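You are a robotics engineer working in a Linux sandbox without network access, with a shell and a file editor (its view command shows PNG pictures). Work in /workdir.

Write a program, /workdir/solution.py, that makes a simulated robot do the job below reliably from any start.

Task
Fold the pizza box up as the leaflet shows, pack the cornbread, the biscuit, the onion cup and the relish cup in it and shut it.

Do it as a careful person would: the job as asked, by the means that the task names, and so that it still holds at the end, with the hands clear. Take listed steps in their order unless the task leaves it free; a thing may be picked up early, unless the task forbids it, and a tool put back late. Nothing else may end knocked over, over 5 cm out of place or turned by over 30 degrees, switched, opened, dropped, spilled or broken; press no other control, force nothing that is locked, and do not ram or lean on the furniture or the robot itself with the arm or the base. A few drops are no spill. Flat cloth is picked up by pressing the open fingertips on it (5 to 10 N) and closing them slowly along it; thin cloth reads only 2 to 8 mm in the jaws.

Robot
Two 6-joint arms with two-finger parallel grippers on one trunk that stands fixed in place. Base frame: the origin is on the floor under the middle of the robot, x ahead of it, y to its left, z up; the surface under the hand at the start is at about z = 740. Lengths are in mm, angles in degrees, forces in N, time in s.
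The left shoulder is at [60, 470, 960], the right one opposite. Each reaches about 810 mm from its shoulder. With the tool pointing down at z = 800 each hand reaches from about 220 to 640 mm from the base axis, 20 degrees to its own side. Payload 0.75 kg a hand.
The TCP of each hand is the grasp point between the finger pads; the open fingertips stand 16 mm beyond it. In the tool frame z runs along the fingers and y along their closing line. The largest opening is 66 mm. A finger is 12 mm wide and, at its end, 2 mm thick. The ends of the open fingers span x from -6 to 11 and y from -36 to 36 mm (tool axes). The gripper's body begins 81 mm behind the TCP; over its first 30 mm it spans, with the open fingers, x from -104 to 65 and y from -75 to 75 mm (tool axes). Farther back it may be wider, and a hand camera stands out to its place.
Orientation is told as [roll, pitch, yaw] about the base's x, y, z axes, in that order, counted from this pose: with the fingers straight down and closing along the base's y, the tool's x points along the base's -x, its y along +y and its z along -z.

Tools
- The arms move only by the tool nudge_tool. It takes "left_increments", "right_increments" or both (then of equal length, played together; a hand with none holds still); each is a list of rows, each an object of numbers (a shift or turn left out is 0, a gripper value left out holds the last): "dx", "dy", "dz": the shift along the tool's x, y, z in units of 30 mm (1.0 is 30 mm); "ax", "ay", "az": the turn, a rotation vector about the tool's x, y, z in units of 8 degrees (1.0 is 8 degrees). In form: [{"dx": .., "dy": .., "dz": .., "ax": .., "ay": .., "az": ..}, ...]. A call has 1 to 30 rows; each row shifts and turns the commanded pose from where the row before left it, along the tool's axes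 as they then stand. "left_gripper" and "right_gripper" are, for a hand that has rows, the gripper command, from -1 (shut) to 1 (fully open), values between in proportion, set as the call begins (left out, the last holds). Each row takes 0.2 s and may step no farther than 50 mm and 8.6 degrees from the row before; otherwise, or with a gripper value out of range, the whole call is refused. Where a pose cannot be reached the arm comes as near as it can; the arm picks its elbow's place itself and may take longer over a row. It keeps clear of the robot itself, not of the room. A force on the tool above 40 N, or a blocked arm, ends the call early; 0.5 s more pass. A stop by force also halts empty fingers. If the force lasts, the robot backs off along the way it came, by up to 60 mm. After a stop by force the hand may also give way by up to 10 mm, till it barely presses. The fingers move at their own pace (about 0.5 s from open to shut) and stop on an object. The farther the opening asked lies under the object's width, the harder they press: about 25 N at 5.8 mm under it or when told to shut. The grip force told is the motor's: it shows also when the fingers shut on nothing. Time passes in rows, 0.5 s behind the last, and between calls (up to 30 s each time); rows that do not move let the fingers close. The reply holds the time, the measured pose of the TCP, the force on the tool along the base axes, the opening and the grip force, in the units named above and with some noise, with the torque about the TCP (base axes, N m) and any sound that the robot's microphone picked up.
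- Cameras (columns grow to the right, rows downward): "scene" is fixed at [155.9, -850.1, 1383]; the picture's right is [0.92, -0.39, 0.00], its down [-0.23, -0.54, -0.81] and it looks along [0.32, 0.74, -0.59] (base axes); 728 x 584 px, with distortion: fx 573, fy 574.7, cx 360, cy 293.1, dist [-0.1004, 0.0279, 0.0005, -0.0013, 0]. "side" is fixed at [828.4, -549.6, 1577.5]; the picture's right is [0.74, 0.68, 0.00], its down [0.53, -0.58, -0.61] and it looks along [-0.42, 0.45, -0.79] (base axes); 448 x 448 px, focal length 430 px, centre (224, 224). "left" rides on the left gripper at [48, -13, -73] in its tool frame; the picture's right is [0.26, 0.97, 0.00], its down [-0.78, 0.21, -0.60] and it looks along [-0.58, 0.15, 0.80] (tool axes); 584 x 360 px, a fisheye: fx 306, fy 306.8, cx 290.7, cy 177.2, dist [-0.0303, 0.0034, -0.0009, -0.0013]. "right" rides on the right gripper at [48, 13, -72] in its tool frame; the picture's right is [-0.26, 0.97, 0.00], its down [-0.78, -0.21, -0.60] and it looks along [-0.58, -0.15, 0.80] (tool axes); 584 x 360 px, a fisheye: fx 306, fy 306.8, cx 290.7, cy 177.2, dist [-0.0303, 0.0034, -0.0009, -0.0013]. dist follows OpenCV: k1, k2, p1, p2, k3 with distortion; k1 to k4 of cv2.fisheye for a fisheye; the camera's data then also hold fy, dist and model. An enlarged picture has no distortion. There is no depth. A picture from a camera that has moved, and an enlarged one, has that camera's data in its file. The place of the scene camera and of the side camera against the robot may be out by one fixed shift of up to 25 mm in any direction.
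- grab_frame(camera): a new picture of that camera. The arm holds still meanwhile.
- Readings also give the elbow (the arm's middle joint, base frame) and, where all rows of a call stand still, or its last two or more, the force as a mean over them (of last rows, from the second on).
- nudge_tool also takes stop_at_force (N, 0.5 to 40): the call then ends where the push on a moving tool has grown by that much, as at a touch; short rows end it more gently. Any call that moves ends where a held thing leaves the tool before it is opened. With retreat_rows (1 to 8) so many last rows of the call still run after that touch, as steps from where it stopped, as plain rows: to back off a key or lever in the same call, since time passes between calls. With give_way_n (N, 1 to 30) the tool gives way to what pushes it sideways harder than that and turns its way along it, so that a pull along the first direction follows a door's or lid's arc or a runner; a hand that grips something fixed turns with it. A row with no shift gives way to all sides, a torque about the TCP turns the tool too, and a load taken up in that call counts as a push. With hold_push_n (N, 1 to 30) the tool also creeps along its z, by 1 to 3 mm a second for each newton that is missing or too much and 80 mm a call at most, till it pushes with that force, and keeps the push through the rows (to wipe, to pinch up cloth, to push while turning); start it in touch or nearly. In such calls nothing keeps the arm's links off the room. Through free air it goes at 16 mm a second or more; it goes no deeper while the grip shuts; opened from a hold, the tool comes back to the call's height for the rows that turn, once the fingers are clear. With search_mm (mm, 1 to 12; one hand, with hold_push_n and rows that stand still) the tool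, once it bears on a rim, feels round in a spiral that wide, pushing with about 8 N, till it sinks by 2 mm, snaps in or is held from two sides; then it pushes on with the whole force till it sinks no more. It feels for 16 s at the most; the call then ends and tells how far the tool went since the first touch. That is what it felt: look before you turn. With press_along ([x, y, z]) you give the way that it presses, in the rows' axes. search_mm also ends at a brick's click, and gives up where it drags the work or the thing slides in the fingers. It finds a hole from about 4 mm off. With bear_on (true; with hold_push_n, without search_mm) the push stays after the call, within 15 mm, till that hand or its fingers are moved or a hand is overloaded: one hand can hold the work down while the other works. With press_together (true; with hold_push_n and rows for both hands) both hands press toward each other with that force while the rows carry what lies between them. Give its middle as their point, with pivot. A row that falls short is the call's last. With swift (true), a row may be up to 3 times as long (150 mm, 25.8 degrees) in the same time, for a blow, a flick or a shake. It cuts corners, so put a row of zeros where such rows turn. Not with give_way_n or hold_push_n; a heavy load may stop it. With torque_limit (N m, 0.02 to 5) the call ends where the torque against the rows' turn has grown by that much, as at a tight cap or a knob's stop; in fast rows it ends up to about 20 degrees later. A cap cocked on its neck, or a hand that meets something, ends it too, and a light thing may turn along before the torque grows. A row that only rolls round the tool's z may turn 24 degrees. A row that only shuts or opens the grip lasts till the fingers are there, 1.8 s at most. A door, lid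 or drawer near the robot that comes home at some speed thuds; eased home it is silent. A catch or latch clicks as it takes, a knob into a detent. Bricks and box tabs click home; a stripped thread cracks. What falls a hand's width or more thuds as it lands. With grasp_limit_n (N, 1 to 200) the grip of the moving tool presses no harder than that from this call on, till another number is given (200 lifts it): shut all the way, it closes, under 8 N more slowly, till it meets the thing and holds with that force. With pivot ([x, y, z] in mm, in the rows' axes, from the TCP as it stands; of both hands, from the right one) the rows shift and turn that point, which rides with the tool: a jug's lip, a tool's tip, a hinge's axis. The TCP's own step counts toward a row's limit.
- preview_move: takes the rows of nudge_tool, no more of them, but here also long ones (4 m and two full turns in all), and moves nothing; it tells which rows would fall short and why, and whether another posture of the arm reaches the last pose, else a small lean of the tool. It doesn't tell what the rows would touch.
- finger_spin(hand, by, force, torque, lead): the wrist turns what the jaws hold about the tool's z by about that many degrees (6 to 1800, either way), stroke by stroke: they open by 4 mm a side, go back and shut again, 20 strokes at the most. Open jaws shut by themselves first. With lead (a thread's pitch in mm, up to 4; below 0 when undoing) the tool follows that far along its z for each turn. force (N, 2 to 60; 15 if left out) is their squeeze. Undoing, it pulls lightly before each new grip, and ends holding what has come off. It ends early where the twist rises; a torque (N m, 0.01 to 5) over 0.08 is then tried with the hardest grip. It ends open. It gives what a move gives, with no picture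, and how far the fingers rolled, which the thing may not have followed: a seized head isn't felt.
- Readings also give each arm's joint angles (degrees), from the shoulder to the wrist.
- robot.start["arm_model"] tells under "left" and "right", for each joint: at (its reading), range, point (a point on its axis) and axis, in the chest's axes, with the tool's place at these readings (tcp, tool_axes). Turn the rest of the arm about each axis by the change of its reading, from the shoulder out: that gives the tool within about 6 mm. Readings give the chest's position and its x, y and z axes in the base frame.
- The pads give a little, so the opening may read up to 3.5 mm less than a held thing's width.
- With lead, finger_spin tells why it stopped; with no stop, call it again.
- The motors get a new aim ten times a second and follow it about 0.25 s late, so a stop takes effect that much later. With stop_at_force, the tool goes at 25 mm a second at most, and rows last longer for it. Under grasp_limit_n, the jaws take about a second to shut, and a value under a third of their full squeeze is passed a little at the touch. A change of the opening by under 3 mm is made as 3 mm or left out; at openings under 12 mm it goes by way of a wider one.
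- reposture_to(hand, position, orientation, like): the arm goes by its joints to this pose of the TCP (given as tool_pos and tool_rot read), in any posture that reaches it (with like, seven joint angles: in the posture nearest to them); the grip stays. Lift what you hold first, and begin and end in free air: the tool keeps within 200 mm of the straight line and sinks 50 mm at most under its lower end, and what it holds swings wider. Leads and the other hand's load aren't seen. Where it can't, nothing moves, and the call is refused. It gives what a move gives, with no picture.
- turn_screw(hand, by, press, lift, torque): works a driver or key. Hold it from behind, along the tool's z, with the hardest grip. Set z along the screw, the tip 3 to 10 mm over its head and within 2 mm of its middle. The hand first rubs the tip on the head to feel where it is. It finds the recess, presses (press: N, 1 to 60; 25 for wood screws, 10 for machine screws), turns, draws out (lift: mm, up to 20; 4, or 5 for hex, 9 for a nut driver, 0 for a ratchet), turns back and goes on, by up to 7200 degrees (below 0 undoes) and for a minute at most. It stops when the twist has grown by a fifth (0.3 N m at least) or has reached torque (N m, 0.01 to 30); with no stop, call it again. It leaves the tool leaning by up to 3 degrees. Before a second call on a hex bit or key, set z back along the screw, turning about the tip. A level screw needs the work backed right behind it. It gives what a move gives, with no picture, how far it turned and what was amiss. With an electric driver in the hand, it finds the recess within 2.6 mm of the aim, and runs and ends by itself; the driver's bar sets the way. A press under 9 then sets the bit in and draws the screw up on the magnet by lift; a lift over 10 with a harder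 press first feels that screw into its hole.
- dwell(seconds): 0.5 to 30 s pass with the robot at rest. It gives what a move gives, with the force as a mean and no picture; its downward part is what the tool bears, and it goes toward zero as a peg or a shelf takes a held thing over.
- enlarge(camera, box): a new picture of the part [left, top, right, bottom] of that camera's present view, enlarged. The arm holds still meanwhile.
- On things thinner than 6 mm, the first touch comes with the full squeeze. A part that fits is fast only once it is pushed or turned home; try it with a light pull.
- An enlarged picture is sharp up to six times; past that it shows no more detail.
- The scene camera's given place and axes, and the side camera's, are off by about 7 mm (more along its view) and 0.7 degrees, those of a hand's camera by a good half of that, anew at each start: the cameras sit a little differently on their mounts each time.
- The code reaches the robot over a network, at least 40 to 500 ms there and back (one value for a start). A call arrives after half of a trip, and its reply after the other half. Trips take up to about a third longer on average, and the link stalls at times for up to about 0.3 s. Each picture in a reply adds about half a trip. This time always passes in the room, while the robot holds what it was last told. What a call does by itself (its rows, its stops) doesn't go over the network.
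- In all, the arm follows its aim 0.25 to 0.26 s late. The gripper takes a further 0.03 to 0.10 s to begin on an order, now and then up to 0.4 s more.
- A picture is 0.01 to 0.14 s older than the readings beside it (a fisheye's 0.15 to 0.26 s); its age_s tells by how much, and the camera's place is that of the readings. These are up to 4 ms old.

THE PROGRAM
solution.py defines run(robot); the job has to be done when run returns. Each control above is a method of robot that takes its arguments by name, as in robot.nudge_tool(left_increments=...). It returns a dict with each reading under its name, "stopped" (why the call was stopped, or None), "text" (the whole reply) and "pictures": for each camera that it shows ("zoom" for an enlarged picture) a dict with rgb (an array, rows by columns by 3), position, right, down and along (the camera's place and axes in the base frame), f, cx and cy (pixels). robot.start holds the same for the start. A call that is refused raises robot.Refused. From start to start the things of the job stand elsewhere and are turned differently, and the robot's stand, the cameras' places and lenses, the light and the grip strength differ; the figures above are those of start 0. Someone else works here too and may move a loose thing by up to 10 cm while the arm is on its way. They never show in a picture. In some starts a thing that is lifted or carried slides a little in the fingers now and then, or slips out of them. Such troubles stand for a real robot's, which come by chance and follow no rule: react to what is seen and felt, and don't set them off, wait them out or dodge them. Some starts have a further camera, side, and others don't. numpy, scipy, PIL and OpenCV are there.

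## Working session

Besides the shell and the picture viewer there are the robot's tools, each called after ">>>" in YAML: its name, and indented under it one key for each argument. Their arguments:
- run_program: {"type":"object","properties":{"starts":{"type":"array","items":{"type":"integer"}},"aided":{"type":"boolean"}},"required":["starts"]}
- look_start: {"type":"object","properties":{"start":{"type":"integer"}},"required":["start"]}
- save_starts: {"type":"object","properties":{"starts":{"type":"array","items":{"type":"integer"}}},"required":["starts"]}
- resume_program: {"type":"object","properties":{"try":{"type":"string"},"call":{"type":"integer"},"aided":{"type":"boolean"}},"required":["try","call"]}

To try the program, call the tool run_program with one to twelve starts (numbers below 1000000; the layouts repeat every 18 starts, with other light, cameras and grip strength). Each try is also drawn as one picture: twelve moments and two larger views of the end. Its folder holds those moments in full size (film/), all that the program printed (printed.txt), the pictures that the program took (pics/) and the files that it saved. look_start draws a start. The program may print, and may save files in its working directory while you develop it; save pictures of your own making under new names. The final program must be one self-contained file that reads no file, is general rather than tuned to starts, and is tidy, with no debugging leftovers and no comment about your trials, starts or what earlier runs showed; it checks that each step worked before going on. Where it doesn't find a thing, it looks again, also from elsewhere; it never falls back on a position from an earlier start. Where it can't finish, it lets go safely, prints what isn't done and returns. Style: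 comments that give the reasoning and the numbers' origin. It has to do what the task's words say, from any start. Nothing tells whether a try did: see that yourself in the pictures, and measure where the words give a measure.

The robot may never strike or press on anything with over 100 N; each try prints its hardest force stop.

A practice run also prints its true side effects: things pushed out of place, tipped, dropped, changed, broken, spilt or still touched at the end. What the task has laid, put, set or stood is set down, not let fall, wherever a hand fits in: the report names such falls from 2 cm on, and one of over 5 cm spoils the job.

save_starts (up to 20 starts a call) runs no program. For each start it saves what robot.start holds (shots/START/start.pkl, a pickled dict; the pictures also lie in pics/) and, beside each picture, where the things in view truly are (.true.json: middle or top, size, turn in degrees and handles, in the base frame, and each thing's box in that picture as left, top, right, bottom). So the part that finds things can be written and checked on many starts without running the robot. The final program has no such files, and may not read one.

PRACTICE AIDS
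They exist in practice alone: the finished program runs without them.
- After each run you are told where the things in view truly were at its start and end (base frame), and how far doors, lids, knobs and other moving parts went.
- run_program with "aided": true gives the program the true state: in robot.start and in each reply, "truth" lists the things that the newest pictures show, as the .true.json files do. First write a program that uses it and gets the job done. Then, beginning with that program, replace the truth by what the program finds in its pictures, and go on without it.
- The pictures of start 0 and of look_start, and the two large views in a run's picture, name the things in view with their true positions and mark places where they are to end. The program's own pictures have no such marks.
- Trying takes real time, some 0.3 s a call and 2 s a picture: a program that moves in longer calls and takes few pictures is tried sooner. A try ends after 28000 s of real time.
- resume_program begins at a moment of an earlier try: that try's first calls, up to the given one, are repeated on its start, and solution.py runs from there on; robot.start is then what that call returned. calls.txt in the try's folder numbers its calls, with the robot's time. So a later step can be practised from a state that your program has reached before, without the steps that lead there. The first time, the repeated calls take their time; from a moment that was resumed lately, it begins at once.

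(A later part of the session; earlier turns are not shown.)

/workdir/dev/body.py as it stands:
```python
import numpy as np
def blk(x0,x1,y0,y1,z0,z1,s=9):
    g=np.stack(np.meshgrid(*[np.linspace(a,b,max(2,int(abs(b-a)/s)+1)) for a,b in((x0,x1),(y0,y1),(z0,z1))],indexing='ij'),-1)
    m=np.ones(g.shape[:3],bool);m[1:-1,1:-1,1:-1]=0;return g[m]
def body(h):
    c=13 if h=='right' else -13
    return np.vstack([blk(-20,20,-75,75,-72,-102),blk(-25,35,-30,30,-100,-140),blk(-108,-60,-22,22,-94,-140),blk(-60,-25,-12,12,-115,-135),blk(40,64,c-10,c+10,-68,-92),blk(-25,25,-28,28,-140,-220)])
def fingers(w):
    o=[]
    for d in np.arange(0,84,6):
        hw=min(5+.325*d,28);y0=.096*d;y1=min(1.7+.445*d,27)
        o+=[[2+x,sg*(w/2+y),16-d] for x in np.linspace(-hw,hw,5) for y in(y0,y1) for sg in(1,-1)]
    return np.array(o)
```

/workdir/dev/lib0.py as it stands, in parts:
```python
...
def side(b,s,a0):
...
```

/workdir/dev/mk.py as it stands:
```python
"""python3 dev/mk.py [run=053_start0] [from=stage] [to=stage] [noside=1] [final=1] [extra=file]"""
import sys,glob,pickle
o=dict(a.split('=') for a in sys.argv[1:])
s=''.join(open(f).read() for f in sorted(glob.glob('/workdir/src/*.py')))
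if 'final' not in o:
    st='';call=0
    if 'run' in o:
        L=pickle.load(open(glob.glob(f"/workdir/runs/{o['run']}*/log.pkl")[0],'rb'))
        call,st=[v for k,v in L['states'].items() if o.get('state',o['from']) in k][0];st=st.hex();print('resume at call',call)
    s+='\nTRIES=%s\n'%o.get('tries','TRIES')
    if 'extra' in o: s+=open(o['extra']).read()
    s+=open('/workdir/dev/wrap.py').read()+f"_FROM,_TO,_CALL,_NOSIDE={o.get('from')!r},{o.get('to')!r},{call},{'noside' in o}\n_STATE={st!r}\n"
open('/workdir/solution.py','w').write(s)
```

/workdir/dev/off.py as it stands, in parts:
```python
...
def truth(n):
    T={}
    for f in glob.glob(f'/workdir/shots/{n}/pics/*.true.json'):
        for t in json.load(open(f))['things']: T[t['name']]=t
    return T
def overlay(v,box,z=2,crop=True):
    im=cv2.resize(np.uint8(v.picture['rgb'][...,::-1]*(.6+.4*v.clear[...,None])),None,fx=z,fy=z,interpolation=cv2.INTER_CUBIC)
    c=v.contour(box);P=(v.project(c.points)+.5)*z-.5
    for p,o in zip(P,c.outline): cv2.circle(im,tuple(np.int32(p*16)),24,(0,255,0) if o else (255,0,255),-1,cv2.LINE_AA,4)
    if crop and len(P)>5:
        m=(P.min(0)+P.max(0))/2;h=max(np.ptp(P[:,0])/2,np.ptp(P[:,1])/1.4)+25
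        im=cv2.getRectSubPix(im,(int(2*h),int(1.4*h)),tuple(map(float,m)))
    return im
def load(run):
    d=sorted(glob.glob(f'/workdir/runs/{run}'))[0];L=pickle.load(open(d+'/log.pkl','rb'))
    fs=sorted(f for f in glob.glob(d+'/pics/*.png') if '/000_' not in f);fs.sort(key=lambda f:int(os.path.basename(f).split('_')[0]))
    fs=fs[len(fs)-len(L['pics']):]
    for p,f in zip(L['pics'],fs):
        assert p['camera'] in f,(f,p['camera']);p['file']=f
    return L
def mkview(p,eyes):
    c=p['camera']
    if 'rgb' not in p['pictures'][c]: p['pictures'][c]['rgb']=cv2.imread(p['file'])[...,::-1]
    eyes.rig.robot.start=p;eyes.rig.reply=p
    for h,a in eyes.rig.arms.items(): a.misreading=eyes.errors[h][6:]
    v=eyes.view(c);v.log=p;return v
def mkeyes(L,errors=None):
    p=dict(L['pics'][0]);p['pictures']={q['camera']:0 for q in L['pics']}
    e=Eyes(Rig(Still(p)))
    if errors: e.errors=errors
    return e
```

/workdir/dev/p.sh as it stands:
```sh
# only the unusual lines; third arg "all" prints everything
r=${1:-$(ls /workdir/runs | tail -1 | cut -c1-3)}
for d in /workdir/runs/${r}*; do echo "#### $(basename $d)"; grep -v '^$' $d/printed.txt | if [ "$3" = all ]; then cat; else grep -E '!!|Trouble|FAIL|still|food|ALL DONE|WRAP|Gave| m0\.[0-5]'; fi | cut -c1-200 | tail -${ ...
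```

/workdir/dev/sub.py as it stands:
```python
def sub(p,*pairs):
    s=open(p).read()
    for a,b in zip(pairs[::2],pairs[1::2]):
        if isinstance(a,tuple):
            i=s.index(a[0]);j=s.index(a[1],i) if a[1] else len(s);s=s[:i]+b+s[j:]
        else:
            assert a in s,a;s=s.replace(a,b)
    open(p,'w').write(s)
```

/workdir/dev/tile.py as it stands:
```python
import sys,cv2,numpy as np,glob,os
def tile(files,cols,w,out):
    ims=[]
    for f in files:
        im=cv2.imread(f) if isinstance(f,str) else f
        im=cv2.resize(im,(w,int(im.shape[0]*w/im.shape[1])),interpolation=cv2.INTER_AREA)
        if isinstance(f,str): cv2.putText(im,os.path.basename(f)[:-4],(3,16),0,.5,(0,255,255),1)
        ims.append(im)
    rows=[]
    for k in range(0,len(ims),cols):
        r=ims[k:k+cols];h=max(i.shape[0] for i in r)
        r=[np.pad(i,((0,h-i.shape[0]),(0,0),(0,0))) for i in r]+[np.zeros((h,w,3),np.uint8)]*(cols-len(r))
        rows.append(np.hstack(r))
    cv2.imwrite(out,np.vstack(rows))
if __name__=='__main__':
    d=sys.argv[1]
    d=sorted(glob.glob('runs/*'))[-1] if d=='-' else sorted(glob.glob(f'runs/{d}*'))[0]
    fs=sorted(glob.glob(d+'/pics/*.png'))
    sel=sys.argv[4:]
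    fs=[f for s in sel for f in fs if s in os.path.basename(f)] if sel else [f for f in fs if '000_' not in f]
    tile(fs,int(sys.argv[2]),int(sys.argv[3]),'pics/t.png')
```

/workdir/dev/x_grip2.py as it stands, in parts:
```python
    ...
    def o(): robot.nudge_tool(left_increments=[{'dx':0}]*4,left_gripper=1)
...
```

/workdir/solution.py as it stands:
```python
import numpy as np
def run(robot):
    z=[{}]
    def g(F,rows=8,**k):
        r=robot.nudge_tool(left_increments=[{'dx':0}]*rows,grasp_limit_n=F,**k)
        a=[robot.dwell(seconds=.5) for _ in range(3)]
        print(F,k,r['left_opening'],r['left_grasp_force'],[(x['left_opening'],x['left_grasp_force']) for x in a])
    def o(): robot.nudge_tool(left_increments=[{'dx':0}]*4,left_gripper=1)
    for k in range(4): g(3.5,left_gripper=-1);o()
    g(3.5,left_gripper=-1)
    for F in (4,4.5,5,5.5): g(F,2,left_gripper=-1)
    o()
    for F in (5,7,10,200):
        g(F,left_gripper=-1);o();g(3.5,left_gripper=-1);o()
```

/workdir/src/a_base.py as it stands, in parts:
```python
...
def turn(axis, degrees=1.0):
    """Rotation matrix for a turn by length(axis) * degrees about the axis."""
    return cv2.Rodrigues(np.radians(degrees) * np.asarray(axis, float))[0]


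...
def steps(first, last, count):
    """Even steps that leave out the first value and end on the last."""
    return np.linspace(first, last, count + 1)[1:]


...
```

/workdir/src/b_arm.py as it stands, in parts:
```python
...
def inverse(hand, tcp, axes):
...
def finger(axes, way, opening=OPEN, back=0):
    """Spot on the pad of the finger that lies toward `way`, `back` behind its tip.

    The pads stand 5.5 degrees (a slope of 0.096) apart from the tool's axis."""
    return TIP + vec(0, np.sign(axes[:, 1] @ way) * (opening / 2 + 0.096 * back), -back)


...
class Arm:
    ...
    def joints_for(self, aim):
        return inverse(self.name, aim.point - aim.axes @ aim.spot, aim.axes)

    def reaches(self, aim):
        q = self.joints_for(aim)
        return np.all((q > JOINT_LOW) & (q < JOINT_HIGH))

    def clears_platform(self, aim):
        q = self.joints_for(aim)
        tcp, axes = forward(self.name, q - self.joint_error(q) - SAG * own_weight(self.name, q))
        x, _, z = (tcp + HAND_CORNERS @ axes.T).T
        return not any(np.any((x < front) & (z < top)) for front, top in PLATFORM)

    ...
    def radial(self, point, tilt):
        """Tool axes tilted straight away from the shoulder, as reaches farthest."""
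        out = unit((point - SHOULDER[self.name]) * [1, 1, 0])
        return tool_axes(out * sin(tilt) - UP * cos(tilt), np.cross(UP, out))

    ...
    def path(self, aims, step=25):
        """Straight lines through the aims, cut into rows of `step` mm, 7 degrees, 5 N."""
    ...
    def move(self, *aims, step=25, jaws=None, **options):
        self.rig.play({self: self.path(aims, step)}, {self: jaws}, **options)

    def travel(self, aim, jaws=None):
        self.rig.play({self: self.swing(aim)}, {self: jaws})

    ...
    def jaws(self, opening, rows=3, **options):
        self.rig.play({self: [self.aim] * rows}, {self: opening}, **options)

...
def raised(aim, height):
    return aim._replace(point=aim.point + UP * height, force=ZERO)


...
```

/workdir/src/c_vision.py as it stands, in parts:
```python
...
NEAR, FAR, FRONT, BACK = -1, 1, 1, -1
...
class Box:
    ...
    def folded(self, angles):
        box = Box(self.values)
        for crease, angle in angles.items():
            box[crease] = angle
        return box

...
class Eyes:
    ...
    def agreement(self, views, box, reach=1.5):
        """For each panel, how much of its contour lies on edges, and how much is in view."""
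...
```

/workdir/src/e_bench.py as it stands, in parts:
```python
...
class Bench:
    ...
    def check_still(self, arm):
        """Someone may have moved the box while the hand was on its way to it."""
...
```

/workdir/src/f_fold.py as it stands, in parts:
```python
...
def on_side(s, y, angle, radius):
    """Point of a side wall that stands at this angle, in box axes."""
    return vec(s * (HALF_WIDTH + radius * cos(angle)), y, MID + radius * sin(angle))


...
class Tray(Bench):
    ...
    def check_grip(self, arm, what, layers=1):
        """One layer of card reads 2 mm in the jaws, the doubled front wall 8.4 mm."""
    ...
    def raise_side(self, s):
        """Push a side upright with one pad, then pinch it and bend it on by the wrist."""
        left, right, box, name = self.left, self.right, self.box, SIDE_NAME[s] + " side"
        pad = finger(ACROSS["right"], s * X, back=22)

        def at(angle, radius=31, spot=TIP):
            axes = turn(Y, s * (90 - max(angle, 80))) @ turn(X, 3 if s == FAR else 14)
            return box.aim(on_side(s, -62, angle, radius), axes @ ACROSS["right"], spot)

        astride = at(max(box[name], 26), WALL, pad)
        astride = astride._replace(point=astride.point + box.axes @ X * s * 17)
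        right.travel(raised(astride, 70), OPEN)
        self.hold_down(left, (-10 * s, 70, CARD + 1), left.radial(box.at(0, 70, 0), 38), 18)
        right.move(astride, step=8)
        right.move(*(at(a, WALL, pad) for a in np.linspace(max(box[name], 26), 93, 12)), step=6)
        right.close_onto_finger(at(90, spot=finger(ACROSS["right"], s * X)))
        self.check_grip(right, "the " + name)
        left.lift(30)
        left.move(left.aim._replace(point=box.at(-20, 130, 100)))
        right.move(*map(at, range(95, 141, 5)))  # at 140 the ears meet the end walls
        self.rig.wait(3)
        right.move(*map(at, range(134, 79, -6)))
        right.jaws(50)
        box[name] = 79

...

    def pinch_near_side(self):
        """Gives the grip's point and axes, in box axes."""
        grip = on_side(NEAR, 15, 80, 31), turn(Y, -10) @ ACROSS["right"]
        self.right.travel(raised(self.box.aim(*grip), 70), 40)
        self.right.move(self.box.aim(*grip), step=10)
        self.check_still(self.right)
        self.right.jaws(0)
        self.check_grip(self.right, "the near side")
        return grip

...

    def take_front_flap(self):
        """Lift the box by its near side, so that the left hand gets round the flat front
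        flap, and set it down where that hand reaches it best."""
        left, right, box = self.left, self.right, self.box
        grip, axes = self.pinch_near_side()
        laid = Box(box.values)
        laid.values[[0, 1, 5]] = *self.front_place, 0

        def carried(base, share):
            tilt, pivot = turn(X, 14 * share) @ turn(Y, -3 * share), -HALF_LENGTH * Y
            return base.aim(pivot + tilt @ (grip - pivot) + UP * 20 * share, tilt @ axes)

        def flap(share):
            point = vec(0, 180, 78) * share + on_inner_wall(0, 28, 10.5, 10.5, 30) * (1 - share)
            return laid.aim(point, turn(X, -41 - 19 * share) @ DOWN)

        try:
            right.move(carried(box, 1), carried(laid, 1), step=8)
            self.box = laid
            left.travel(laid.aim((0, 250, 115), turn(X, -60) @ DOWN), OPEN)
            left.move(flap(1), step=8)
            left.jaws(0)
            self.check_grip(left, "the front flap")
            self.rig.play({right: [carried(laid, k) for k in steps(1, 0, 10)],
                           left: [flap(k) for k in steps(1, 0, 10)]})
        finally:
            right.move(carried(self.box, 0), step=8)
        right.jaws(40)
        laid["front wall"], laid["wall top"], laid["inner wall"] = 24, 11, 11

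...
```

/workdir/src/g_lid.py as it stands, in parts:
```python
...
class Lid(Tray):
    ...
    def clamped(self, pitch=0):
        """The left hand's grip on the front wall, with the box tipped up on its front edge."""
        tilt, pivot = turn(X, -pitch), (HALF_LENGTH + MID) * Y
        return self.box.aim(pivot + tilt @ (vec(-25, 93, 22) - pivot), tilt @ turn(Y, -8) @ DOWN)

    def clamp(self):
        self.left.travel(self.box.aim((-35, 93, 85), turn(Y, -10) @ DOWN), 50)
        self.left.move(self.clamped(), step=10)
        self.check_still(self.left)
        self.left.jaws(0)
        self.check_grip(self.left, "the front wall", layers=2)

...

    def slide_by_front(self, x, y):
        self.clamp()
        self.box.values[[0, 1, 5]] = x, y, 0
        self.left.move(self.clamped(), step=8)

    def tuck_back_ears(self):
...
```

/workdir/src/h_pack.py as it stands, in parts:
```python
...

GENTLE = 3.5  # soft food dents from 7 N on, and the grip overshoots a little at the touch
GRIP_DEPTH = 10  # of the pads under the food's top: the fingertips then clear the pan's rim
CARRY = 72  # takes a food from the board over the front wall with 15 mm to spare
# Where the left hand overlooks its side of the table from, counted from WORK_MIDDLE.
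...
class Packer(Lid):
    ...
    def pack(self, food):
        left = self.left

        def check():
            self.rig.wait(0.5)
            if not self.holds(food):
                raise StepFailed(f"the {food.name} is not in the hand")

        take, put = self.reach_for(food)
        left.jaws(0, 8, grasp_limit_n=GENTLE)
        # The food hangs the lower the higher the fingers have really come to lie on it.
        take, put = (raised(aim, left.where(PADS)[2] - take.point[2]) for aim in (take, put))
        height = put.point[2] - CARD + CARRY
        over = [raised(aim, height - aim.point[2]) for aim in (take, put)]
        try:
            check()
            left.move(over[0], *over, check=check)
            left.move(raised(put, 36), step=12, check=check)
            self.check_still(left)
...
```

```bash
cd /workdir && cat > /tmp/e.py <<'E'
import sys;sys.path.insert(0,'dev')
from sub import sub
sub('src/f_fold.py',
('    def pinch_near_side(self):','    def take_front_flap(self):'),
'''    def side_grip(self, s):
        """Point and axes, in box axes, of the right hand's pinch on a raised side."""
        angle = np.clip(self.box[SIDE_NAME[s] + " side"], 80, 90)
        return on_side(s, 15, angle, 31), turn(Y, s * (90 - angle)) @ ACROSS["right"]

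    def pinch_side(self, s):
        aim = self.box.aim(*self.side_grip(s))
        self.right.travel(raised(aim, 70), 40)
        self.right.move(aim, step=10)
        self.check_still(self.right)
        self.right.jaws(0)
        self.check_grip(self.right, f"the {SIDE_NAME[s]} side")

    def slide_by_side(self, x, y):
        """Slide the box as far toward the place as the right hand reaches: by the near
        side or, where the platform is in the way, by the far one."""
        def can_hold(box, s):
            aim = box.aim(*self.side_grip(s))
            return self.right.reaches(raised(aim, 70)) and self.right.clears_platform(aim)

        s = NEAR if can_hold(self.box, NEAR) else FAR
        self.pinch_side(s)
        goal = self.box.values.copy()
        goal[[0, 1, 5]] = x, y, 0
        for values in steps(self.box.values, goal, 10):
            if can_hold(Box(values), s):
                self.box = Box(values)
        self.right.move(self.box.aim(*self.side_grip(s)), step=8)

''',
'''        grip, axes = self.pinch_near_side()
''','''        grip, axes = self.side_grip(NEAR)
        self.pinch_side(NEAR)
''')
sub('src/g_lid.py',
'''    def slide_by_front(self, x, y):
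        self.clamp()
''','''    def slide_by_front(self, x, y):
        if not self.left.reaches(raised(self.clamped(), 60)):
            return self.slide_by_side(x, y)
        self.clamp()
''')
sub('src/h_pack.py',
'''GENTLE = 3.5  # soft food dents from 7 N on, and the grip overshoots a little at the touch
''','''# Soft food dents from 7 N on, and the cornbread slips out under 3 N.  The grip overshoots
# a limit by up to 1.5 N at the touch or sticks 2.5 N short of it, so it is raised by stages.
GRIP_LIMITS, GRIP_NEEDED = (3.5, 5, 6), 3.5
''',
'''CARRY = 72  # takes a food from the board over the front wall with 15 mm to spare''',
'''CARRY = 88  # takes a food over the front wall even if it has slid down to the fingertips''',
'''        left.jaws(0, 8, grasp_limit_n=GENTLE)
''','''        for limit in GRIP_LIMITS:
            left.jaws(0, 8, grasp_limit_n=limit)
            if self.rig.reply["left_grasp_force"] > GRIP_NEEDED:
                break
''')
E
python3 /tmp/e.py; grep -n "far side\|Trouble" runs/065_start1009/printed.txt | head; ls runs/065_start1009; grep -n "" runs/065_start1009/calls.txt | sed -n 1,3p; cat dev/dryfood.py
```

```text
1:Trouble (raise the far side): a pose was out of reach
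calls.txt
film
film.png
pics
printed.txt
solution.py
1:1 5.1 s nudge_tool
2:2 6.0 s reposture_to
3:3 9.5 s nudge_tool
def find_food(food,views,box,middle,reach):
    t=T[food.name]
    return [(.5,middle.copy() if reach[0]<150 else vec(*t['centre'][:2],t['centre'][2]+14,0 if food.is_round else t['yaw']+90))]
Eyes.view=lambda *a:None
Eyes.scan_lid=lambda s,v,b:b.folded({'back wall':38})
Job.check_still=lambda *a:None
_pg=Job.plan_grip
def pg(s,f,p):
    a,b=_pg(s,f,p)
    if os.environ.get('V'): print('   ',f.name,'tilt',round(np.degrees(np.arccos(-a.axes[2,2]))),'yaw',round(np.degrees(np.arctan2(a.axes[1,1],a.axes[0,1]))))
    return a,b
Job.plan_grip=pg
```

```bash
cd /workdir; grep -c "GRIP_LIMITS" src/h_pack.py; grep -c side_grip src/f_fold.py; cat > dev/reach2.py <<'E'
exec(open('/workdir/dev/off.py').read())
class F:
    start=pickle.load(open('/workdir/shots/4/start.pkl','rb'))
J=Job(F);l,r=J.left,J.right
for n in range(18):
    t=truth(n);print(n,t['pizza box']['centre'][:2],t['pizza box']['yaw'],t['black packing board']['centre'][:2],t['black packing board'].get('size'),t['black packing board']['yaw'])
for x in (380,390,400,410):
  for y in (-220,-205,-190):
    J.box.values[[0,1,5]]=x,y,0;box=J.box;s=FAR
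    def at(angle, radius=31, spot=TIP):
        axes = turn(Y, s * (90 - max(angle, 80))) @ turn(X, 3 if s == FAR else 14)
        return box.aim(on_side(s, -62, angle, radius), axes @ ACROSS["right"], spot)
    pad = finger(ACROSS["right"], s * X, back=22)
    a = at(26, WALL, pad);a = a._replace(point=a.point + box.axes @ X * s * 17)
    h=box.aim((-10 * s, 70, CARD + 1), l.radial(box.at(0, 70, 0), 38))
    D=lambda arm,a:np.degrees(arm.joints_for(a))[[1,2,4]].round()
    print(x,y,D(r,raised(a,70)),D(r,a),D(r,at(90)),D(r,at(140)),'L',D(l,raised(h,85)),D(l,h),D(l,h._replace(point=box.at(-20,130,100))))
E
python3 dev/reach2.py
```

```text
2
5
0 [452.0, -150.0] -179.0 [453.0, -171.0] [840.0, 340.0, 12.0] -89.0
1 [438.0, -76.0] 180.0 [437.0, -98.0] [840.0, 340.0, 12.0] -90.0
2 [446.0, -103.0] -179.0 [446.0, -125.0] [840.0, 340.0, 12.0] -89.0
3 [449.0, -138.0] 180.0 [449.0, -160.0] [840.0, 340.0, 12.0] -90.0
4 [494.0, -171.0] -179.0 [494.0, -193.0] [840.0, 340.0, 12.0] -89.0
5 [495.0, -56.0] -180.0 [495.0, -78.0] [840.0, 340.0, 12.0] -90.0
6 [449.0, -159.0] 179.0 [448.0, -181.0] [840.0, 340.0, 12.0] -91.0
7 [445.0, -137.0] 179.0 [445.0, -159.0] [840.0, 340.0, 12.0] -91.0
8 [441.0, -55.0] 179.0 [441.0, -77.0] [840.0, 340.0, 12.0] -91.0
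9 [450.0, -177.0] -176.0 [495.0, -208.0] [840.0, 340.0, 12.0] -89.0
10 [447.0, -79.0] 179.0 [447.0, -100.0] [840.0, 340.0, 12.0] -91.0
11 [494.0, -31.0] 179.0 [493.0, -53.0] [840.0, 340.0, 12.0] -91.0
12 [408.0, -102.0] 180.0 [408.0, -124.0] [840.0, 340.0, 12.0] -90.0
13 [444.0, -143.0] -180.0 [444.0, -165.0] [840.0, 340.0, 12.0] -90.0
14 [441.0, -165.0] 179.0 [440.0, -187.0] [840.0, 340.0, 12.0] -91.0
15 [448.0, -87.0] 179.0 [447.0, -109.0] [840.0, 340.0, 12.0] -91.0
16 [447.0, -47.0] -179.0 [447.0, -69.0] [840.0, 340.0, 12.0] -89.0
17 [440.0, -195.0] -180.0 [440.0, -217.0] [840.0, 340.0, 12.0] -90.0
380 -220 [49. 64. 76.] [56. 66. 67.] [43. 84. 51.] [ 39. 123.  36.] L [64. 43. 36.] [72. 43. 27.] [50. 66. 26.]
380 -205 [50. 62. 76.] [57. 64. 67.] [44. 82. 52.] [ 40. 121.  36.] L [60. 49. 33.] [69. 50. 23.] [48. 70. 24.]
380 -190 [51. 59. 77.] [58. 62. 68.] [45. 80. 53.] [ 41. 119.  36.] L [57. 55. 30.] [66. 55. 20.] [46. 75. 22.]
390 -220 [51. 60. 77.] [58. 63. 68.] [45. 81. 53.] [ 40. 121.  35.] L [65. 40. 37.] [73. 41. 28.] [51. 64. 27.]
390 -205 [52. 58. 78.] [59. 61. 69.] [46. 80. 53.] [ 40. 119.  35.] L [61. 47. 34.] [70. 48. 25.] [49. 69. 24.]
390 -190 [53. 56. 79.] [60. 58. 70.] [47. 78. 54.] [ 41. 117.  35.] L [58. 53. 31.] [67. 54. 21.] [46. 73. 23.]
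400 -220 [53. 57. 79.] [59. 59. 70.] [46. 79. 54.] [ 40. 120.  34.] L [66. 38. 38.] [74. 38. 29.] [52. 63. 27.]
400 -205 [54. 54. 80.] [60. 57. 71.] [47. 77. 55.] [ 41. 118.  34.] L [63. 45. 35.] [71. 45. 26.] [50. 67. 25.]
400 -190 [55. 52. 81.] [62. 55. 72.] [48. 75. 56.] [ 42. 115.  34.] L [59. 51. 32.] [68. 51. 23.] [47. 71. 23.]
410 -220 [55. 53. 81.] [61. 55. 72.] [48. 76. 55.] [ 41. 118.  33.] L [68. 35. 40.] [76. 36. 31.] [53. 61. 28.]
410 -205 [56. 50. 82.] [62. 53. 73.] [49. 74. 56.] [ 42. 116.  33.] L [64. 42. 36.] [72. 43. 27.] [51. 65. 26.]
410 -190 [58. 48. 83.] [63. 51. 74.] [50. 72. 57.] [ 42. 114.  33.] L [61. 49. 33.] [69. 49. 24.] [48. 70. 24.]
```

```bash
cd /workdir && python3 dev/dry2.py 0 1 2 3 4 5 6 7 8 9 10 11 12 13 14 15 16 17 2>&1 | grep -v "'roll'.*PLATFORM\|fold_ear.*CLOSE" | cut -c1-200; python3 dev/mk.py "to=raise the near"
```

```text
layout 0
calls 490 time 1261
layout 1
calls 482 time 1246
layout 2
calls 490 time 1264
layout 3
calls 490 time 1262
layout 4
calls 490 time 1263
layout 5
calls 491 time 1271
layout 6
calls 490 time 1261
layout 7
calls 490 time 1262
layout 8
calls 491 time 1270
layout 9
calls 490 time 1262
layout 10
calls 490 time 1266
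layout 11
calls 491 time 1272
layout 12
calls 490 time 1265
layout 13
calls 490 time 1261
layout 14
calls 490 time 1260
layout 15
calls 490 time 1266
layout 16
calls 491 time 1270
layout 17
calls 490 time 1259
```

>>> run_program:
  starts: [1009]
  aided: true

```text
start 1009: the program ran to its end; ended at 316 s after 195 calls; force stops 0; side effects: none; picture: runs/071_start1009/film.png
truly, at the start (base frame, mm): pizza box middle [438.0, -76.0, 753.0], turned 180.0 degrees; cornbread middle [323.0, 236.0, 776.0], turned -88.0 degrees; pizza box inside top [438.0, -78.0, 755.0], turned 180.0 degrees; biscuit middle [397.0, 241.0, 769.0], turned 91.0 degrees; onion cup middle [481.0, 237.0, 766.0], turned 90.0 degrees; relish cup middle [560.0, 236.0, 766.0], turned 90.0 degrees; sheet pan middle [443.0, 333.0, 757.0], turned 141.0 degrees; pizza box right side middle [319.0, -75.0, 753.0], turned to 0.0 degrees (shut 90.0, open 0.0); pizza box right front ear middle [321.0, 47.0, 753.0], turned to -0.0 degrees (shut 90.0, open 0.0); black packing board middle [437.0, -98.0, 746.0], turned -90.0 degrees; pizza box front wall middle [439.0, 47.0, 753.0], turned to 0.0 degrees (shut 90.0, open 0.0); pizza box right back ear middle [319.0, -198.0, 753.0], turned to 0.0 degrees (shut 90.0, open 0.0); pizza box wall top middle [439.0, 77.0, 754.0], turned to 0.0 degrees (shut 90.0, open 0.0); pizza box back wall middle [437.0, -200.0, 753.0], turned to 0.0 degrees (shut 90.0, open 0.0); pizza box inner wall middle [439.0, 106.0, 754.0], turned to 0.0 degrees (shut 90.0, open 0.0); pizza box left side middle [556.0, -77.0, 753.0], turned to 0.0 degrees (shut 90.0, open 0.0)
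truly, at the end (base frame, mm): pizza box middle [404.0, -208.0, 753.0], turned -178.0 degrees; cornbread middle [323.0, 236.0, 776.0], turned -88.0 degrees; pizza box inside top [404.0, -209.0, 755.0], turned -178.0 degrees; biscuit middle [397.0, 241.0, 769.0], turned 91.0 degrees; onion cup middle [481.0, 237.0, 766.0], turned 90.0 degrees; relish cup middle [560.0, 236.0, 766.0], turned 90.0 degrees; pizza box lid middle [411.0, -449.0, 756.0], turned to -1.6 degrees (shut 90.0, open 0.0); pizza box right lid wing middle [303.0, -455.0, 756.0], turned to 0.1 degrees (shut 90.0, open 0.0); pizza box inner wall middle [399.0, -25.0, 754.0], turned to 0.0 degrees (shut 90.0, open 0.0); pizza box right back ear middle [297.0, -333.0, 772.0], turned to -1.2 degrees (shut 90.0, open 0.0); pizza box wall top middle [400.0, -55.0, 754.0], turned to 0.0 degrees (shut 90.0, open 0.0); pizza box back wall middle [407.0, -331.0, 754.0], turned to 1.9 degrees (shut 90.0, open 0.0); pizza box lid flap middle [414.0, -562.0, 756.0], turned to -0.0 degrees (shut 90.0, open 0.0); pizza box right front ear middle [291.0, -88.0, 773.0], turned to -0.0 degrees (shut 90.0, open 0.0); pizza box front wall middle [400.0, -84.0, 754.0], turned to 0.4 degrees (shut 90.0, open 0.0); pizza box left back ear middle [504.0, -327.0, 779.0], turned to -1.4 degrees (shut 90.0, open 0.0)
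truly, parts that move: pizza box right side turns from 90 (shut) to 0 (open) degrees: 0 at the start, 0 to 88.1 on the way, 46.8 at the end; pizza box right front ear turns from 90 (shut) to 0 (open) degrees: -0 at the start, -0 to -0 on the way, -0 at the end; pizza box front wall turns from 90 (shut) to 0 (open) degrees: 0 at the start, -0.1 to 1.6 on the way, 0.4 at the end; pizza box right back ear turns from 90 (shut) to 0 (open) degrees: 0 at the start, -2.9 to 0 on the way, -1.2 at the end; pizza box wall top turns from 90 (shut) to 0 (open) degrees: 0 at the start, -0.1 to 0 on the way, 0 at the end; pizza box back wall turns from 90 (shut) to 0 (open) degrees: 0 at the start, 0 to 22.5 on the way, 1.9 at the end; pizza box inner wall turns from 90 (shut) to 0 (open) degrees: 0 at the start, 0 to 0.1 on the way, 0 at the end; pizza box left side turns from 90 (shut) to 0 (open) degrees: 0 at the start, 0 to 138.9 on the way, 79.3 at the end
```

```bash
cd /workdir && sh dev/p.sh 071_start1009 | cut -c1-260
```

```text
#### 071_start1009
= lay lid flat = raise far side   !! 131  ["right hand out of reach, approached as far as the arm can: row 7 (row 7: the arm can't take that pose from this posture; short by 8.0 mm and 2.0 degrees)"]
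Trouble (raise the far side): a pose was out of reach
```

```bash
cd /workdir && head -12 runs/071_start1009/printed.txt | cut -c1-200; cat > /tmp/a.py <<'E'
exec(open('/workdir/dev/off.py').read())
L=pickle.load(open('/workdir/runs/071_start1009/log.pkl','rb'))
for c in L['calls']:
    if 120<=c['n']<=132: print(c['n'],c['line'][-2:],c['aims']['right'][0],np.degrees(inverse('right',*c['sent']['right'][0])),c['right_joint angles'])
E
python3 /tmp/a.py
```

```text
= find blank gauge [-4.6 -4.9  0.4]
66 m0.95 [433.7 -81.   -0.7] [438.0, -76.0] 0.0 
= start sides 82 m0.72 [ 394.8 -213.9   -0.4] [400.0, -210.0] 0.0 
115 m0.72 [ 392.  -205.2    2.7] [397.0, -201.0] 3.0 ns=13 fs=25
= lay lid flat = raise far side   !! 131  ["right hand out of reach, approached as far as the arm can: row 7 (row 7: the arm can't take that pose from this posture; short by 8.0 mm and 2.0 degrees)"]
Trouble (raise the far side): a pose was out of reach
143 m0.62 [ 361.4 -213.7    2.8] [367.0, -210.0] 3.0 fs=63
167 m0.67 [ 395.5 -207.     1.1] [400.0, -203.0] 1.0 
195 m0.66 [ 399.5 -211.5    1.2] [404.0, -208.0] 2.0 fs=80
= aise near side {'nudge_tool': 398, 'reposture_to': 3, 'dwell': 47, 'left': 20, 'right': 20, 'scene': 16, 'side': 11} cpu 16


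122 [('raise_side', 1180), ('hold_down', 1078)] [ 551.1 -259.8  847.3] [ 22.5  53.1  54.1   7.8  77.8 -69.6] [22.3, 42.0, 0.0, 67.2, 7.7, 77.1, -69.8]
123 [('raise_side', 1180), ('hold_down', 1079)] [ 551.1 -259.8  847.3] [ 22.5  53.1  54.1   7.8  77.8 -69.6] [22.4, 42.0, 0.0, 67.2, 7.7, 77.1, -69.8]
124 [('do', 1805), ('raise_side', 1181)] [ 551.1 -259.8  777.3] [ 22.5  59.3  57.9   8.5  68.7 -71.3] [22.4, 48.9, 0.0, 68.8, 8.3, 69.0, -71.2]
125 [('do', 1805), ('raise_side', 1182)] [ 483.5 -263.   807.1] [ 27.6  38.6  90.2   3.5  43.4 -64.6] [26.6, 29.7, 0.0, 100.7, 3.6, 43.8, -64.9]
126 [('do', 1805), ('raise_side', 1183)] [ 486.3 -262.9  784.9] [ 25.7  43.1  82.6   5.4  49.8 -67.6] [25.3, 32.4, 0.0, 94.8, 5.2, 49.5, -67.3]
127 [('do', 1805), ('raise_side', 1183)] [ 486.3 -262.9  784.9] [ 25.1  44.6  79.7   5.2  51.2 -68. ] [24.8, 34.2, 0.0, 91.4, 5.0, 51.3, -67.6]
128 [('do', 1805), ('raise_side', 1183)] [ 486.3 -262.9  784.9] [ 24.6  46.2  76.7   4.9  52.6 -68.4] [24.6, 35.2, 0.0, 89.4, 5.2, 53.0, -67.7]
129 [('do', 1805), ('raise_side', 1185)] [ 486.3 -262.9  784.9] [ 24.6  46.2  76.7   4.9  52.6 -68.4] [24.5, 35.3, 0.0, 89.0, 5.1, 52.8, -68.1]
130 [('do', 1805), ('raise_side', 1186)] [ 486.3 -262.9  784.9] [ 24.6  46.2  76.7   4.9  52.6 -68.4] [24.5, 35.3, 0.0, 89.0, 5.1, 52.7, -68.1]
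131 [('do', 1805), ('raise_side', 1187)] [ 462.6 -264.   773.8] [  38.6   40.   119.3 -131.9   32.2   75. ] [32.5, 24.4, 0.0, 120.0, -64.3, 11.9, 3.1]
132 [('do', 1808)] [ 470.8 -265.6  779.6] [ 32.7  35.6 109.  -64.7  12.1   3.7] [32.7, 24.4, 0.0, 120.2, -65.7, 11.9, 4.6]
```

```bash
cd /workdir; grep -h " ns=.* fs=" runs/06[0-4]*/printed.txt runs/071*/printed.txt | sed 's/.*ns=/ns=/' | tr '\n' ';'; cat > /tmp/a.py <<'E'
exec(open('/workdir/dev/off.py').read())
class F:
    start=pickle.load(open('/workdir/shots/4/start.pkl','rb'))
J=Job(F);l,r=J.left,J.right
print()
for s,tilts in ((FAR,(-8,-4,0,3)),(NEAR,(14,))):
 for tx in tilts:
  out=[]
  for x in (370,390,410):
   for y,yaw in ((-220,-5),(-220,5),(-205,0),(-190,-5),(-190,5)):
    J.box.values[[0,1,5]]=x,y,yaw;box=J.box
    def at(angle, radius=31, spot=TIP):
        axes = turn(Y, s * (90 - max(angle, 80))) @ turn(X, tx)
        return box.aim(on_side(s, -62, angle, radius), axes @ ACROSS["right"], spot)
    Q=np.degrees([r.joints_for(at(a)) for a in range(90,141,5)])
    pad = finger(ACROSS["right"], s * X, back=22)
    a = at(26, WALL, pad);a = a._replace(point=a.point + box.axes @ X * s * 17)
    e=at(140);low=(e.point+(HAND_CORNERS-TIP)@e.axes.T)[...,2].min()-752
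    out.append((Q[:,4].min(),np.abs(np.diff(Q,axis=0)).max(),np.abs(Q[:,3]).max(),np.degrees(r.joints_for(raised(a,70))[2]),low))
  out=np.array(out);print(s,tx,out.min(0),out.max(0))
E
python3 /tmp/a.py
```

```text
ns=49 fs=25;ns=47 fs=24;ns=46 fs=27;ns=0 fs=0;ns=48 fs=25;ns=48 fs=24;ns=49 fs=26;ns=50 fs=25;ns=48 fs=25;ns=45 fs=27;ns=46 fs=27;ns=49 fs=25;ns=48 fs=27;ns=48 fs=27;ns=49 fs=25;ns=45 fs=25;ns=48 fs=24;ns=47 fs=26;ns=49 fs=25;ns=34 fs=24;ns=49 fs=25;ns=36 fs=24;ns=13 fs=25;
1 -8 [25.5 13.5 91.6 36.  18. ] [ 35.2  19.3 113.3  65.   18. ]
1 -4 [20.2 15.9 99.3 38.6 19.4] [ 29.9  24.  123.   67.   19.4]
1 0 [ 15.   19.1 108.   41.1  20.5] [ 24.4  32.3 133.8  69.   20.5]
1 3 [ 11.1  22.5 115.2  42.9  19.9] [ 20.4  43.3 142.6  70.4  19.9]
-1 14 [ 24.8   6.2  24.7 125.9  16.1] [ 32.7   6.7  34.2 136.5  16.1]
```

```bash
cd /workdir && cat > /tmp/e.py <<'E'
import sys;sys.path.insert(0,'dev')
from sub import sub
sub('src/f_fold.py',
'''            axes = turn(Y, s * (90 - max(angle, 80))) @ turn(X, 3 if s == FAR else 14)
''','''            # The lean about x keeps the wrist 20 degrees from straight all the way.
            axes = turn(Y, s * (90 - max(angle, 80))) @ turn(X, -4 if s == FAR else 14)
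''','right.move(*map(at, range(95, 141, 5)))','right.move(*map(at, steps(90, 140, 15)))',
'right.move(*map(at, range(134, 79, -6)))','right.move(*map(at, steps(140, 80, 15)))')
E
python3 /tmp/e.py; python3 dev/dry2.py 4 12 | cut -c1-200; sed -n '/^class Eyes/,$p' src/c_vision.py; cat dev/looktest.py
```

```text
layout 4
   150 [('fold_ear', 168)] {'CLOSE': 9}
calls 490 time 1267
layout 12
   41 [('roll', 91)] {'PLATFORM left': 5}
   150 [('fold_ear', 168)] {'CLOSE': 9}
calls 490 time 1269
class Eyes:
    """Fits the box model, and at first the cameras' and arms' errors, to pictures."""

    def __init__(self, rig):
        self.rig = rig
        self.errors = {camera: np.zeros(6) for camera in rig.fixed_cameras}
        self.errors.update({hand: np.zeros(18) for hand in rig.arms})

    def view(self, camera):
        view = View(self.rig, camera)
        view.settle(view.corrected(self.errors[camera], np.zeros(6)))
        return view

    def find_fingertips(self, views):
        """Learn how a hand's camera is shifted on its mount from where the dark, open
        fingers show in the mean of its pictures."""
        view, shade = views[0], np.mean([view.shade for view in views], 0)
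        # A tip is 10 wide; the finger widens by 0.325 a side and thickens by 0.445 per mm.
        rims = [(rim, out) for s in (-1, 1) for k in np.linspace(0.5, 9.5, 7) for rim, out in (
            ((k - 2.6, s * 33.5, 16), -s * Y),
            ((-2.6 - 0.325 * k, s * (33.5 + 0.096 * k), 16 - k), -s * Y),
            ((7.5 + 0.325 * k, s * (35.2 + 0.445 * k), 16 - k), X))]
        points, out = np.array(rims).swapaxes(0, 1)
        best = ZERO
        for pitch, count in ((2, 10), (0.7, 6), (0.2, 6)):
            shifts = best + pitch * (np.indices([2 * count + 1] * 3).reshape(3, -1).T - count)
            pose = view.place + shifts[:, None], view.axes
            inside, outside = (sample(shade, view.project(points + margin * out, pose))
                               for margin in (-pitch - 0.2, pitch + 0.2))
            best = shifts[(np.exp(outside) - np.exp(inside)).sum(1).argmax()]
        self.errors[view.camera] = np.r_[best, np.zeros(15)]

    def find_board_edge(self, views, box):
        """The dark board's near edge against the wooden table, as x = slope * y + x0."""
        lines = np.array([(slope, x0) for slope in np.arange(-0.1, 0.1, 0.004)
                          for x0 in np.arange(190.0, box.origin[0] - 20)])
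        ys = box.origin[1] + np.arange(-300.0, 250, 25)
        xs, score = lines[:, :1] * ys + lines[:, 1:], 0
        for view in views:
            # From before the board its side shows too, down to the table.
            zs = box.origin[2] - BOARD * (view.pose[0][0] < xs)
            table, board = (view.project(np.stack([xs + d, ys + 0 * xs, zs], -1)) for d in (-2, 2))
            step = np.clip(sample(view.kraft, table) - sample(view.kraft, board), -0.6, 0.6)
            score += (step * sample(view.clear, table) * sample(view.clear, board)).sum(1)
        return lines[score.argmax()]

    def search(self, views, box, reach, yaw_reach, pitch):
        """The box, slid and turned on a grid to where its outline stands out best."""
        grid = np.arange(-reach, reach + 1.0, pitch)
        shifts = np.array([(x, y, 0) for x in grid for y in grid])
        yaws = np.arange(-yaw_reach, yaw_reach + 0.1, pitch / 3)
        moves = [(turn(UP, a), box.origin - turn(UP, a) @ box.origin + shifts) for a in yaws]
        scores = sum(view.contrast(view.contour(box), moves, pitch) for view in views)
        i, j = np.unravel_index(scores.argmax(), scores.shape)
        found = Box(box.values)
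        found.values[[0, 1, 2, 5]] += np.r_[shifts[j], yaws[i]]
        return found, scores.max()

    def agreement(self, views, box, reach=1.5):
        """For each panel, how much of its contour lies on edges, and how much is in view."""
        met, seen = np.zeros((2, len(PANELS)))
        for view in views:
            contour = view.contour(box)
            _, _, off, clarity = view.edges(contour, reach)
            np.add.at(met, contour.owner, np.minimum(1, 3 * clarity) * np.exp(-0.5 * off ** 2))
            np.add.at(seen, contour.owner, 1)
        return met, seen

    def best_fold(self, views, box, folds, reach):
        """The box as it is or with one of these sets of angles: whichever meets most edges."""
        def merit(trial):
            met, seen = self.agreement(views, trial, reach)
            return met.sum() - 0.5 * seen.sum() - norm(trial.values - box.values) / 30

        return max([box] + [box.folded(fold) for fold in folds], key=merit)

    def scan(self, views, box, crease):
        return self.best_fold(views, box, [{crease: a} for a in range(0, 120, 4)], 2.5)

    def scan_lid(self, views, box):
        """The lid hangs on two creases, which have to be sought together."""
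        return self.best_fold(views, box, [{"back wall": a, "lid": b} for a in range(8, 90, 10)
                                           for b in range(0, 96, 5)], 5)

    def fit(self, views, box, doubt, reaches, calibrate=False):
        """Draw the model's contours onto the pictures' edges, seeking ever nearer.

        `doubt` is the standard deviation of each of the box's values beforehand; the
        fitted box comes back with what is left of it."""
        parts = {"box": (box.values, doubt)}
        for camera, error in self.errors.items():
            spread = np.r_[HAND_MOUNT, ARM_MISREADING] if camera in SHOULDER else FIXED_MOUNT
            parts[camera] = error, spread * calibrate
        parts.update({view: (np.zeros(7), JITTER[bool(view.arm)]) for view in views})
        prior, spread = (np.concatenate(column) for column in zip(*parts.values()))
        slots = dict(zip(parts, np.split(np.arange(len(prior)),
                                         np.cumsum([len(p) for p, _ in parts.values()]))))
        x, free = prior.copy(), np.flatnonzero(spread)
        for view in views:
            x[slots[view]] = view.jitter

        def pose(view, x):
            return view.corrected(x[slots[view.camera]], x[slots[view]])

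        for reach in reaches:
            slopes, misses, weights, scales = [], [], [], []
            for view in views:
                view.settle(pose(view, x))
                contour = view.contour(Box(x[slots["box"]]))
                pixels, normal, _, clarity = view.edges(contour, reach)

                def miss(x):
                    points = Box(x[slots["box"]]).points(contour.owner, contour.flat)
                    return (dot(view.project(points, pose(view, x)) - pixels, normal)
                            + x[slots[view][6]] * contour.outline)

                misses.append(miss(x))
                slope = np.zeros((len(pixels), len(x)))
                for k in np.r_[slots["box"], slots[view.camera], slots[view]]:
                    if spread[k]:
                        nudged = x + 0.01 * (np.arange(len(x)) == k)
                        slope[:, k] = (miss(nudged) - misses[-1]) / 0.01
                slopes.append(slope[:, free] * spread[free])
                # Edges between panels are too many to tell apart from afar.
                weights.append(clarity * (contour.outline | (reach <= 4)))
                size = norm(view.project(contour.points + contour.outward)
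                            - view.project(contour.points))
                scales.append(np.maximum(0.7, 0.4 * reach * size))
            slope, miss, weight, scale = map(np.concatenate, (slopes, misses, weights, scales))
            start = now = (x - prior)[free] / spread[free]
            for _ in range(6):  # reweighting (Cauchy) sheds the edges of other things
                left = miss + slope @ (now - start)
                pull = slope.T * weight / (scale ** 2 + left ** 2)
                firmness = pull @ slope + np.eye(len(free))
                now = now - np.linalg.solve(firmness, pull @ left + now)
            x[free] = prior[free] + now * spread[free]
        for view in views:
            view.jitter = x[slots[view]]
            view.settle(pose(view, x))
        if calibrate:
            self.errors = {camera: x[slots[camera]] for camera in self.errors}
        spread[free] *= np.sqrt(np.diag(np.linalg.inv(firmness)))
        return Box(x[slots["box"]]), Box(spread[slots["box"]])


"""python3 dev/looktest.py runglob filter [noside]: re-run Bench.look on logged pictures"""
exec(open('/workdir/dev/off.py').read())
TN={'near side':'right side','far side':'left side','near front ear':'right front ear','far front ear':'left front ear','near back ear':'right back ear','far back ear':'left back ear','near wing':'right lid wing','far wing':'left lid wing'}
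ab=lambda n:{'far wing':'fwg'}.get(n,''.join(w[0] for w in n.split()))
M=[0];_m=Bench.match
def m(s,*a): M[0]=_m(s,*a);return M[0]
Bench.match=m
for d in sorted(glob.glob('/workdir/runs/'+sys.argv[1])):
    r=d.split('/')[-1];L=load(r)
    for e in L['looks']:
        if sys.argv[2]!='all' and sys.argv[2] not in e['args'] and sys.argv[2]!=str(e['n']): continue
        E=mkeyes(L,e['errors']);P=L['pics'][e['first']:e['last']];V=[mkview(p,E) for p in P if 'noside' not in sys.argv or p['camera']!='side']
        B=Bench.__new__(Bench);B.eyes=E;B.rig=E.rig;B.rig.wait=lambda s:0;B.glance=lambda *a:V;B.box=Box(e['before']);t=time.time()
        args=list(e['args'])
        if 'back wall' in args and 'lid' not in args: args.append('lid')
        if 'lid' in args and Box(e['before'])['lid']>60: args=['back wall','lid']
        try: B.look(*args,**e['kw'])
        except StepFailed as x: print(x)
        T={t['name'].replace('pizza box ',''):t for p in P for t in p.get('truth') or []};A={p.name:T[TN.get(p.name,p.name)]['now'] for p in PANELS[1:] if TN.get(p.name,p.name) in T};b=B.box
        print(r,e['n'],'m%.2f'%M[0],b.values[[0,1,5]],T.get('pizza box',{}).get('centre',[])[:2],' '.join(f"{ab(n)}={b[n]:.0f}/{A.get(n,-1):.0f}" for n in PANEL_INDEX if n in args or n in A and abs(A[n]-b[n])>10),'%.1fs'%(time.time()-t))
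```

```bash
cd /workdir; sed -n 20,60p dev/off.py | cut -c1-220; cat > /tmp/a.py <<'E'
exec(open('/workdir/dev/off.py').read())
L=load('071_start1009');e=[e for e in L['looks'] if 'near side' in e['args']][0]
E=mkeyes(L,e['errors']);V=[mkview(p,E) for p in L['pics'][e['first']:e['last']]]
b=Box(e['after'])
for a in range(0,80,4):
    met,seen=E.agreement(V,b.folded({'near side':a}),2.5);print(a,round(met.sum()),round(seen.sum()),round(met.sum()-.5*seen.sum()),end='; ')
ims=[cv2.resize(overlay(v,b.folded({'near side':47})),(560,400)) for v in V]
cv2.imwrite('/tmp/o.png',np.vstack([np.hstack(ims[:2]),np.hstack(ims[2:4])]))
E
python3 /tmp/a.py
```

```text
        m=(P.min(0)+P.max(0))/2;h=max(np.ptp(P[:,0])/2,np.ptp(P[:,1])/1.4)+25
        im=cv2.getRectSubPix(im,(int(2*h),int(1.4*h)),tuple(map(float,m)))
    return im
def load(run):
    d=sorted(glob.glob(f'/workdir/runs/{run}'))[0];L=pickle.load(open(d+'/log.pkl','rb'))
    fs=sorted(f for f in glob.glob(d+'/pics/*.png') if '/000_' not in f);fs.sort(key=lambda f:int(os.path.basename(f).split('_')[0]))
    fs=fs[len(fs)-len(L['pics']):]
    for p,f in zip(L['pics'],fs):
        assert p['camera'] in f,(f,p['camera']);p['file']=f
    return L
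def mkview(p,eyes):
    c=p['camera']
    if 'rgb' not in p['pictures'][c]: p['pictures'][c]['rgb']=cv2.imread(p['file'])[...,::-1]
    eyes.rig.robot.start=p;eyes.rig.reply=p
    for h,a in eyes.rig.arms.items(): a.misreading=eyes.errors[h][6:]
    v=eyes.view(c);v.log=p;return v
def mkeyes(L,errors=None):
    p=dict(L['pics'][0]);p['pictures']={q['camera']:0 for q in L['pics']}
    e=Eyes(Rig(Still(p)))
    if errors: e.errors=errors
    return e
0 628 1010 123; 4 644 1009 139; 8 656 1007 152; 12 661 1009 157; 16 663 1011 157; 20 663 1012 157; 24 663 1010 158; 28 764 1384 72; 32 768 1382 77; 36 771 1379 81; 40 775 1372 89; 44 797 1371 111; 48 815 1372 129; 52 796 1375 109; 56 754 1380 64; 60 727 1376 39; 64 709 1386 16; 68 697 1388 3; 72 690 1374 3; 76 683 1336 15; 
```

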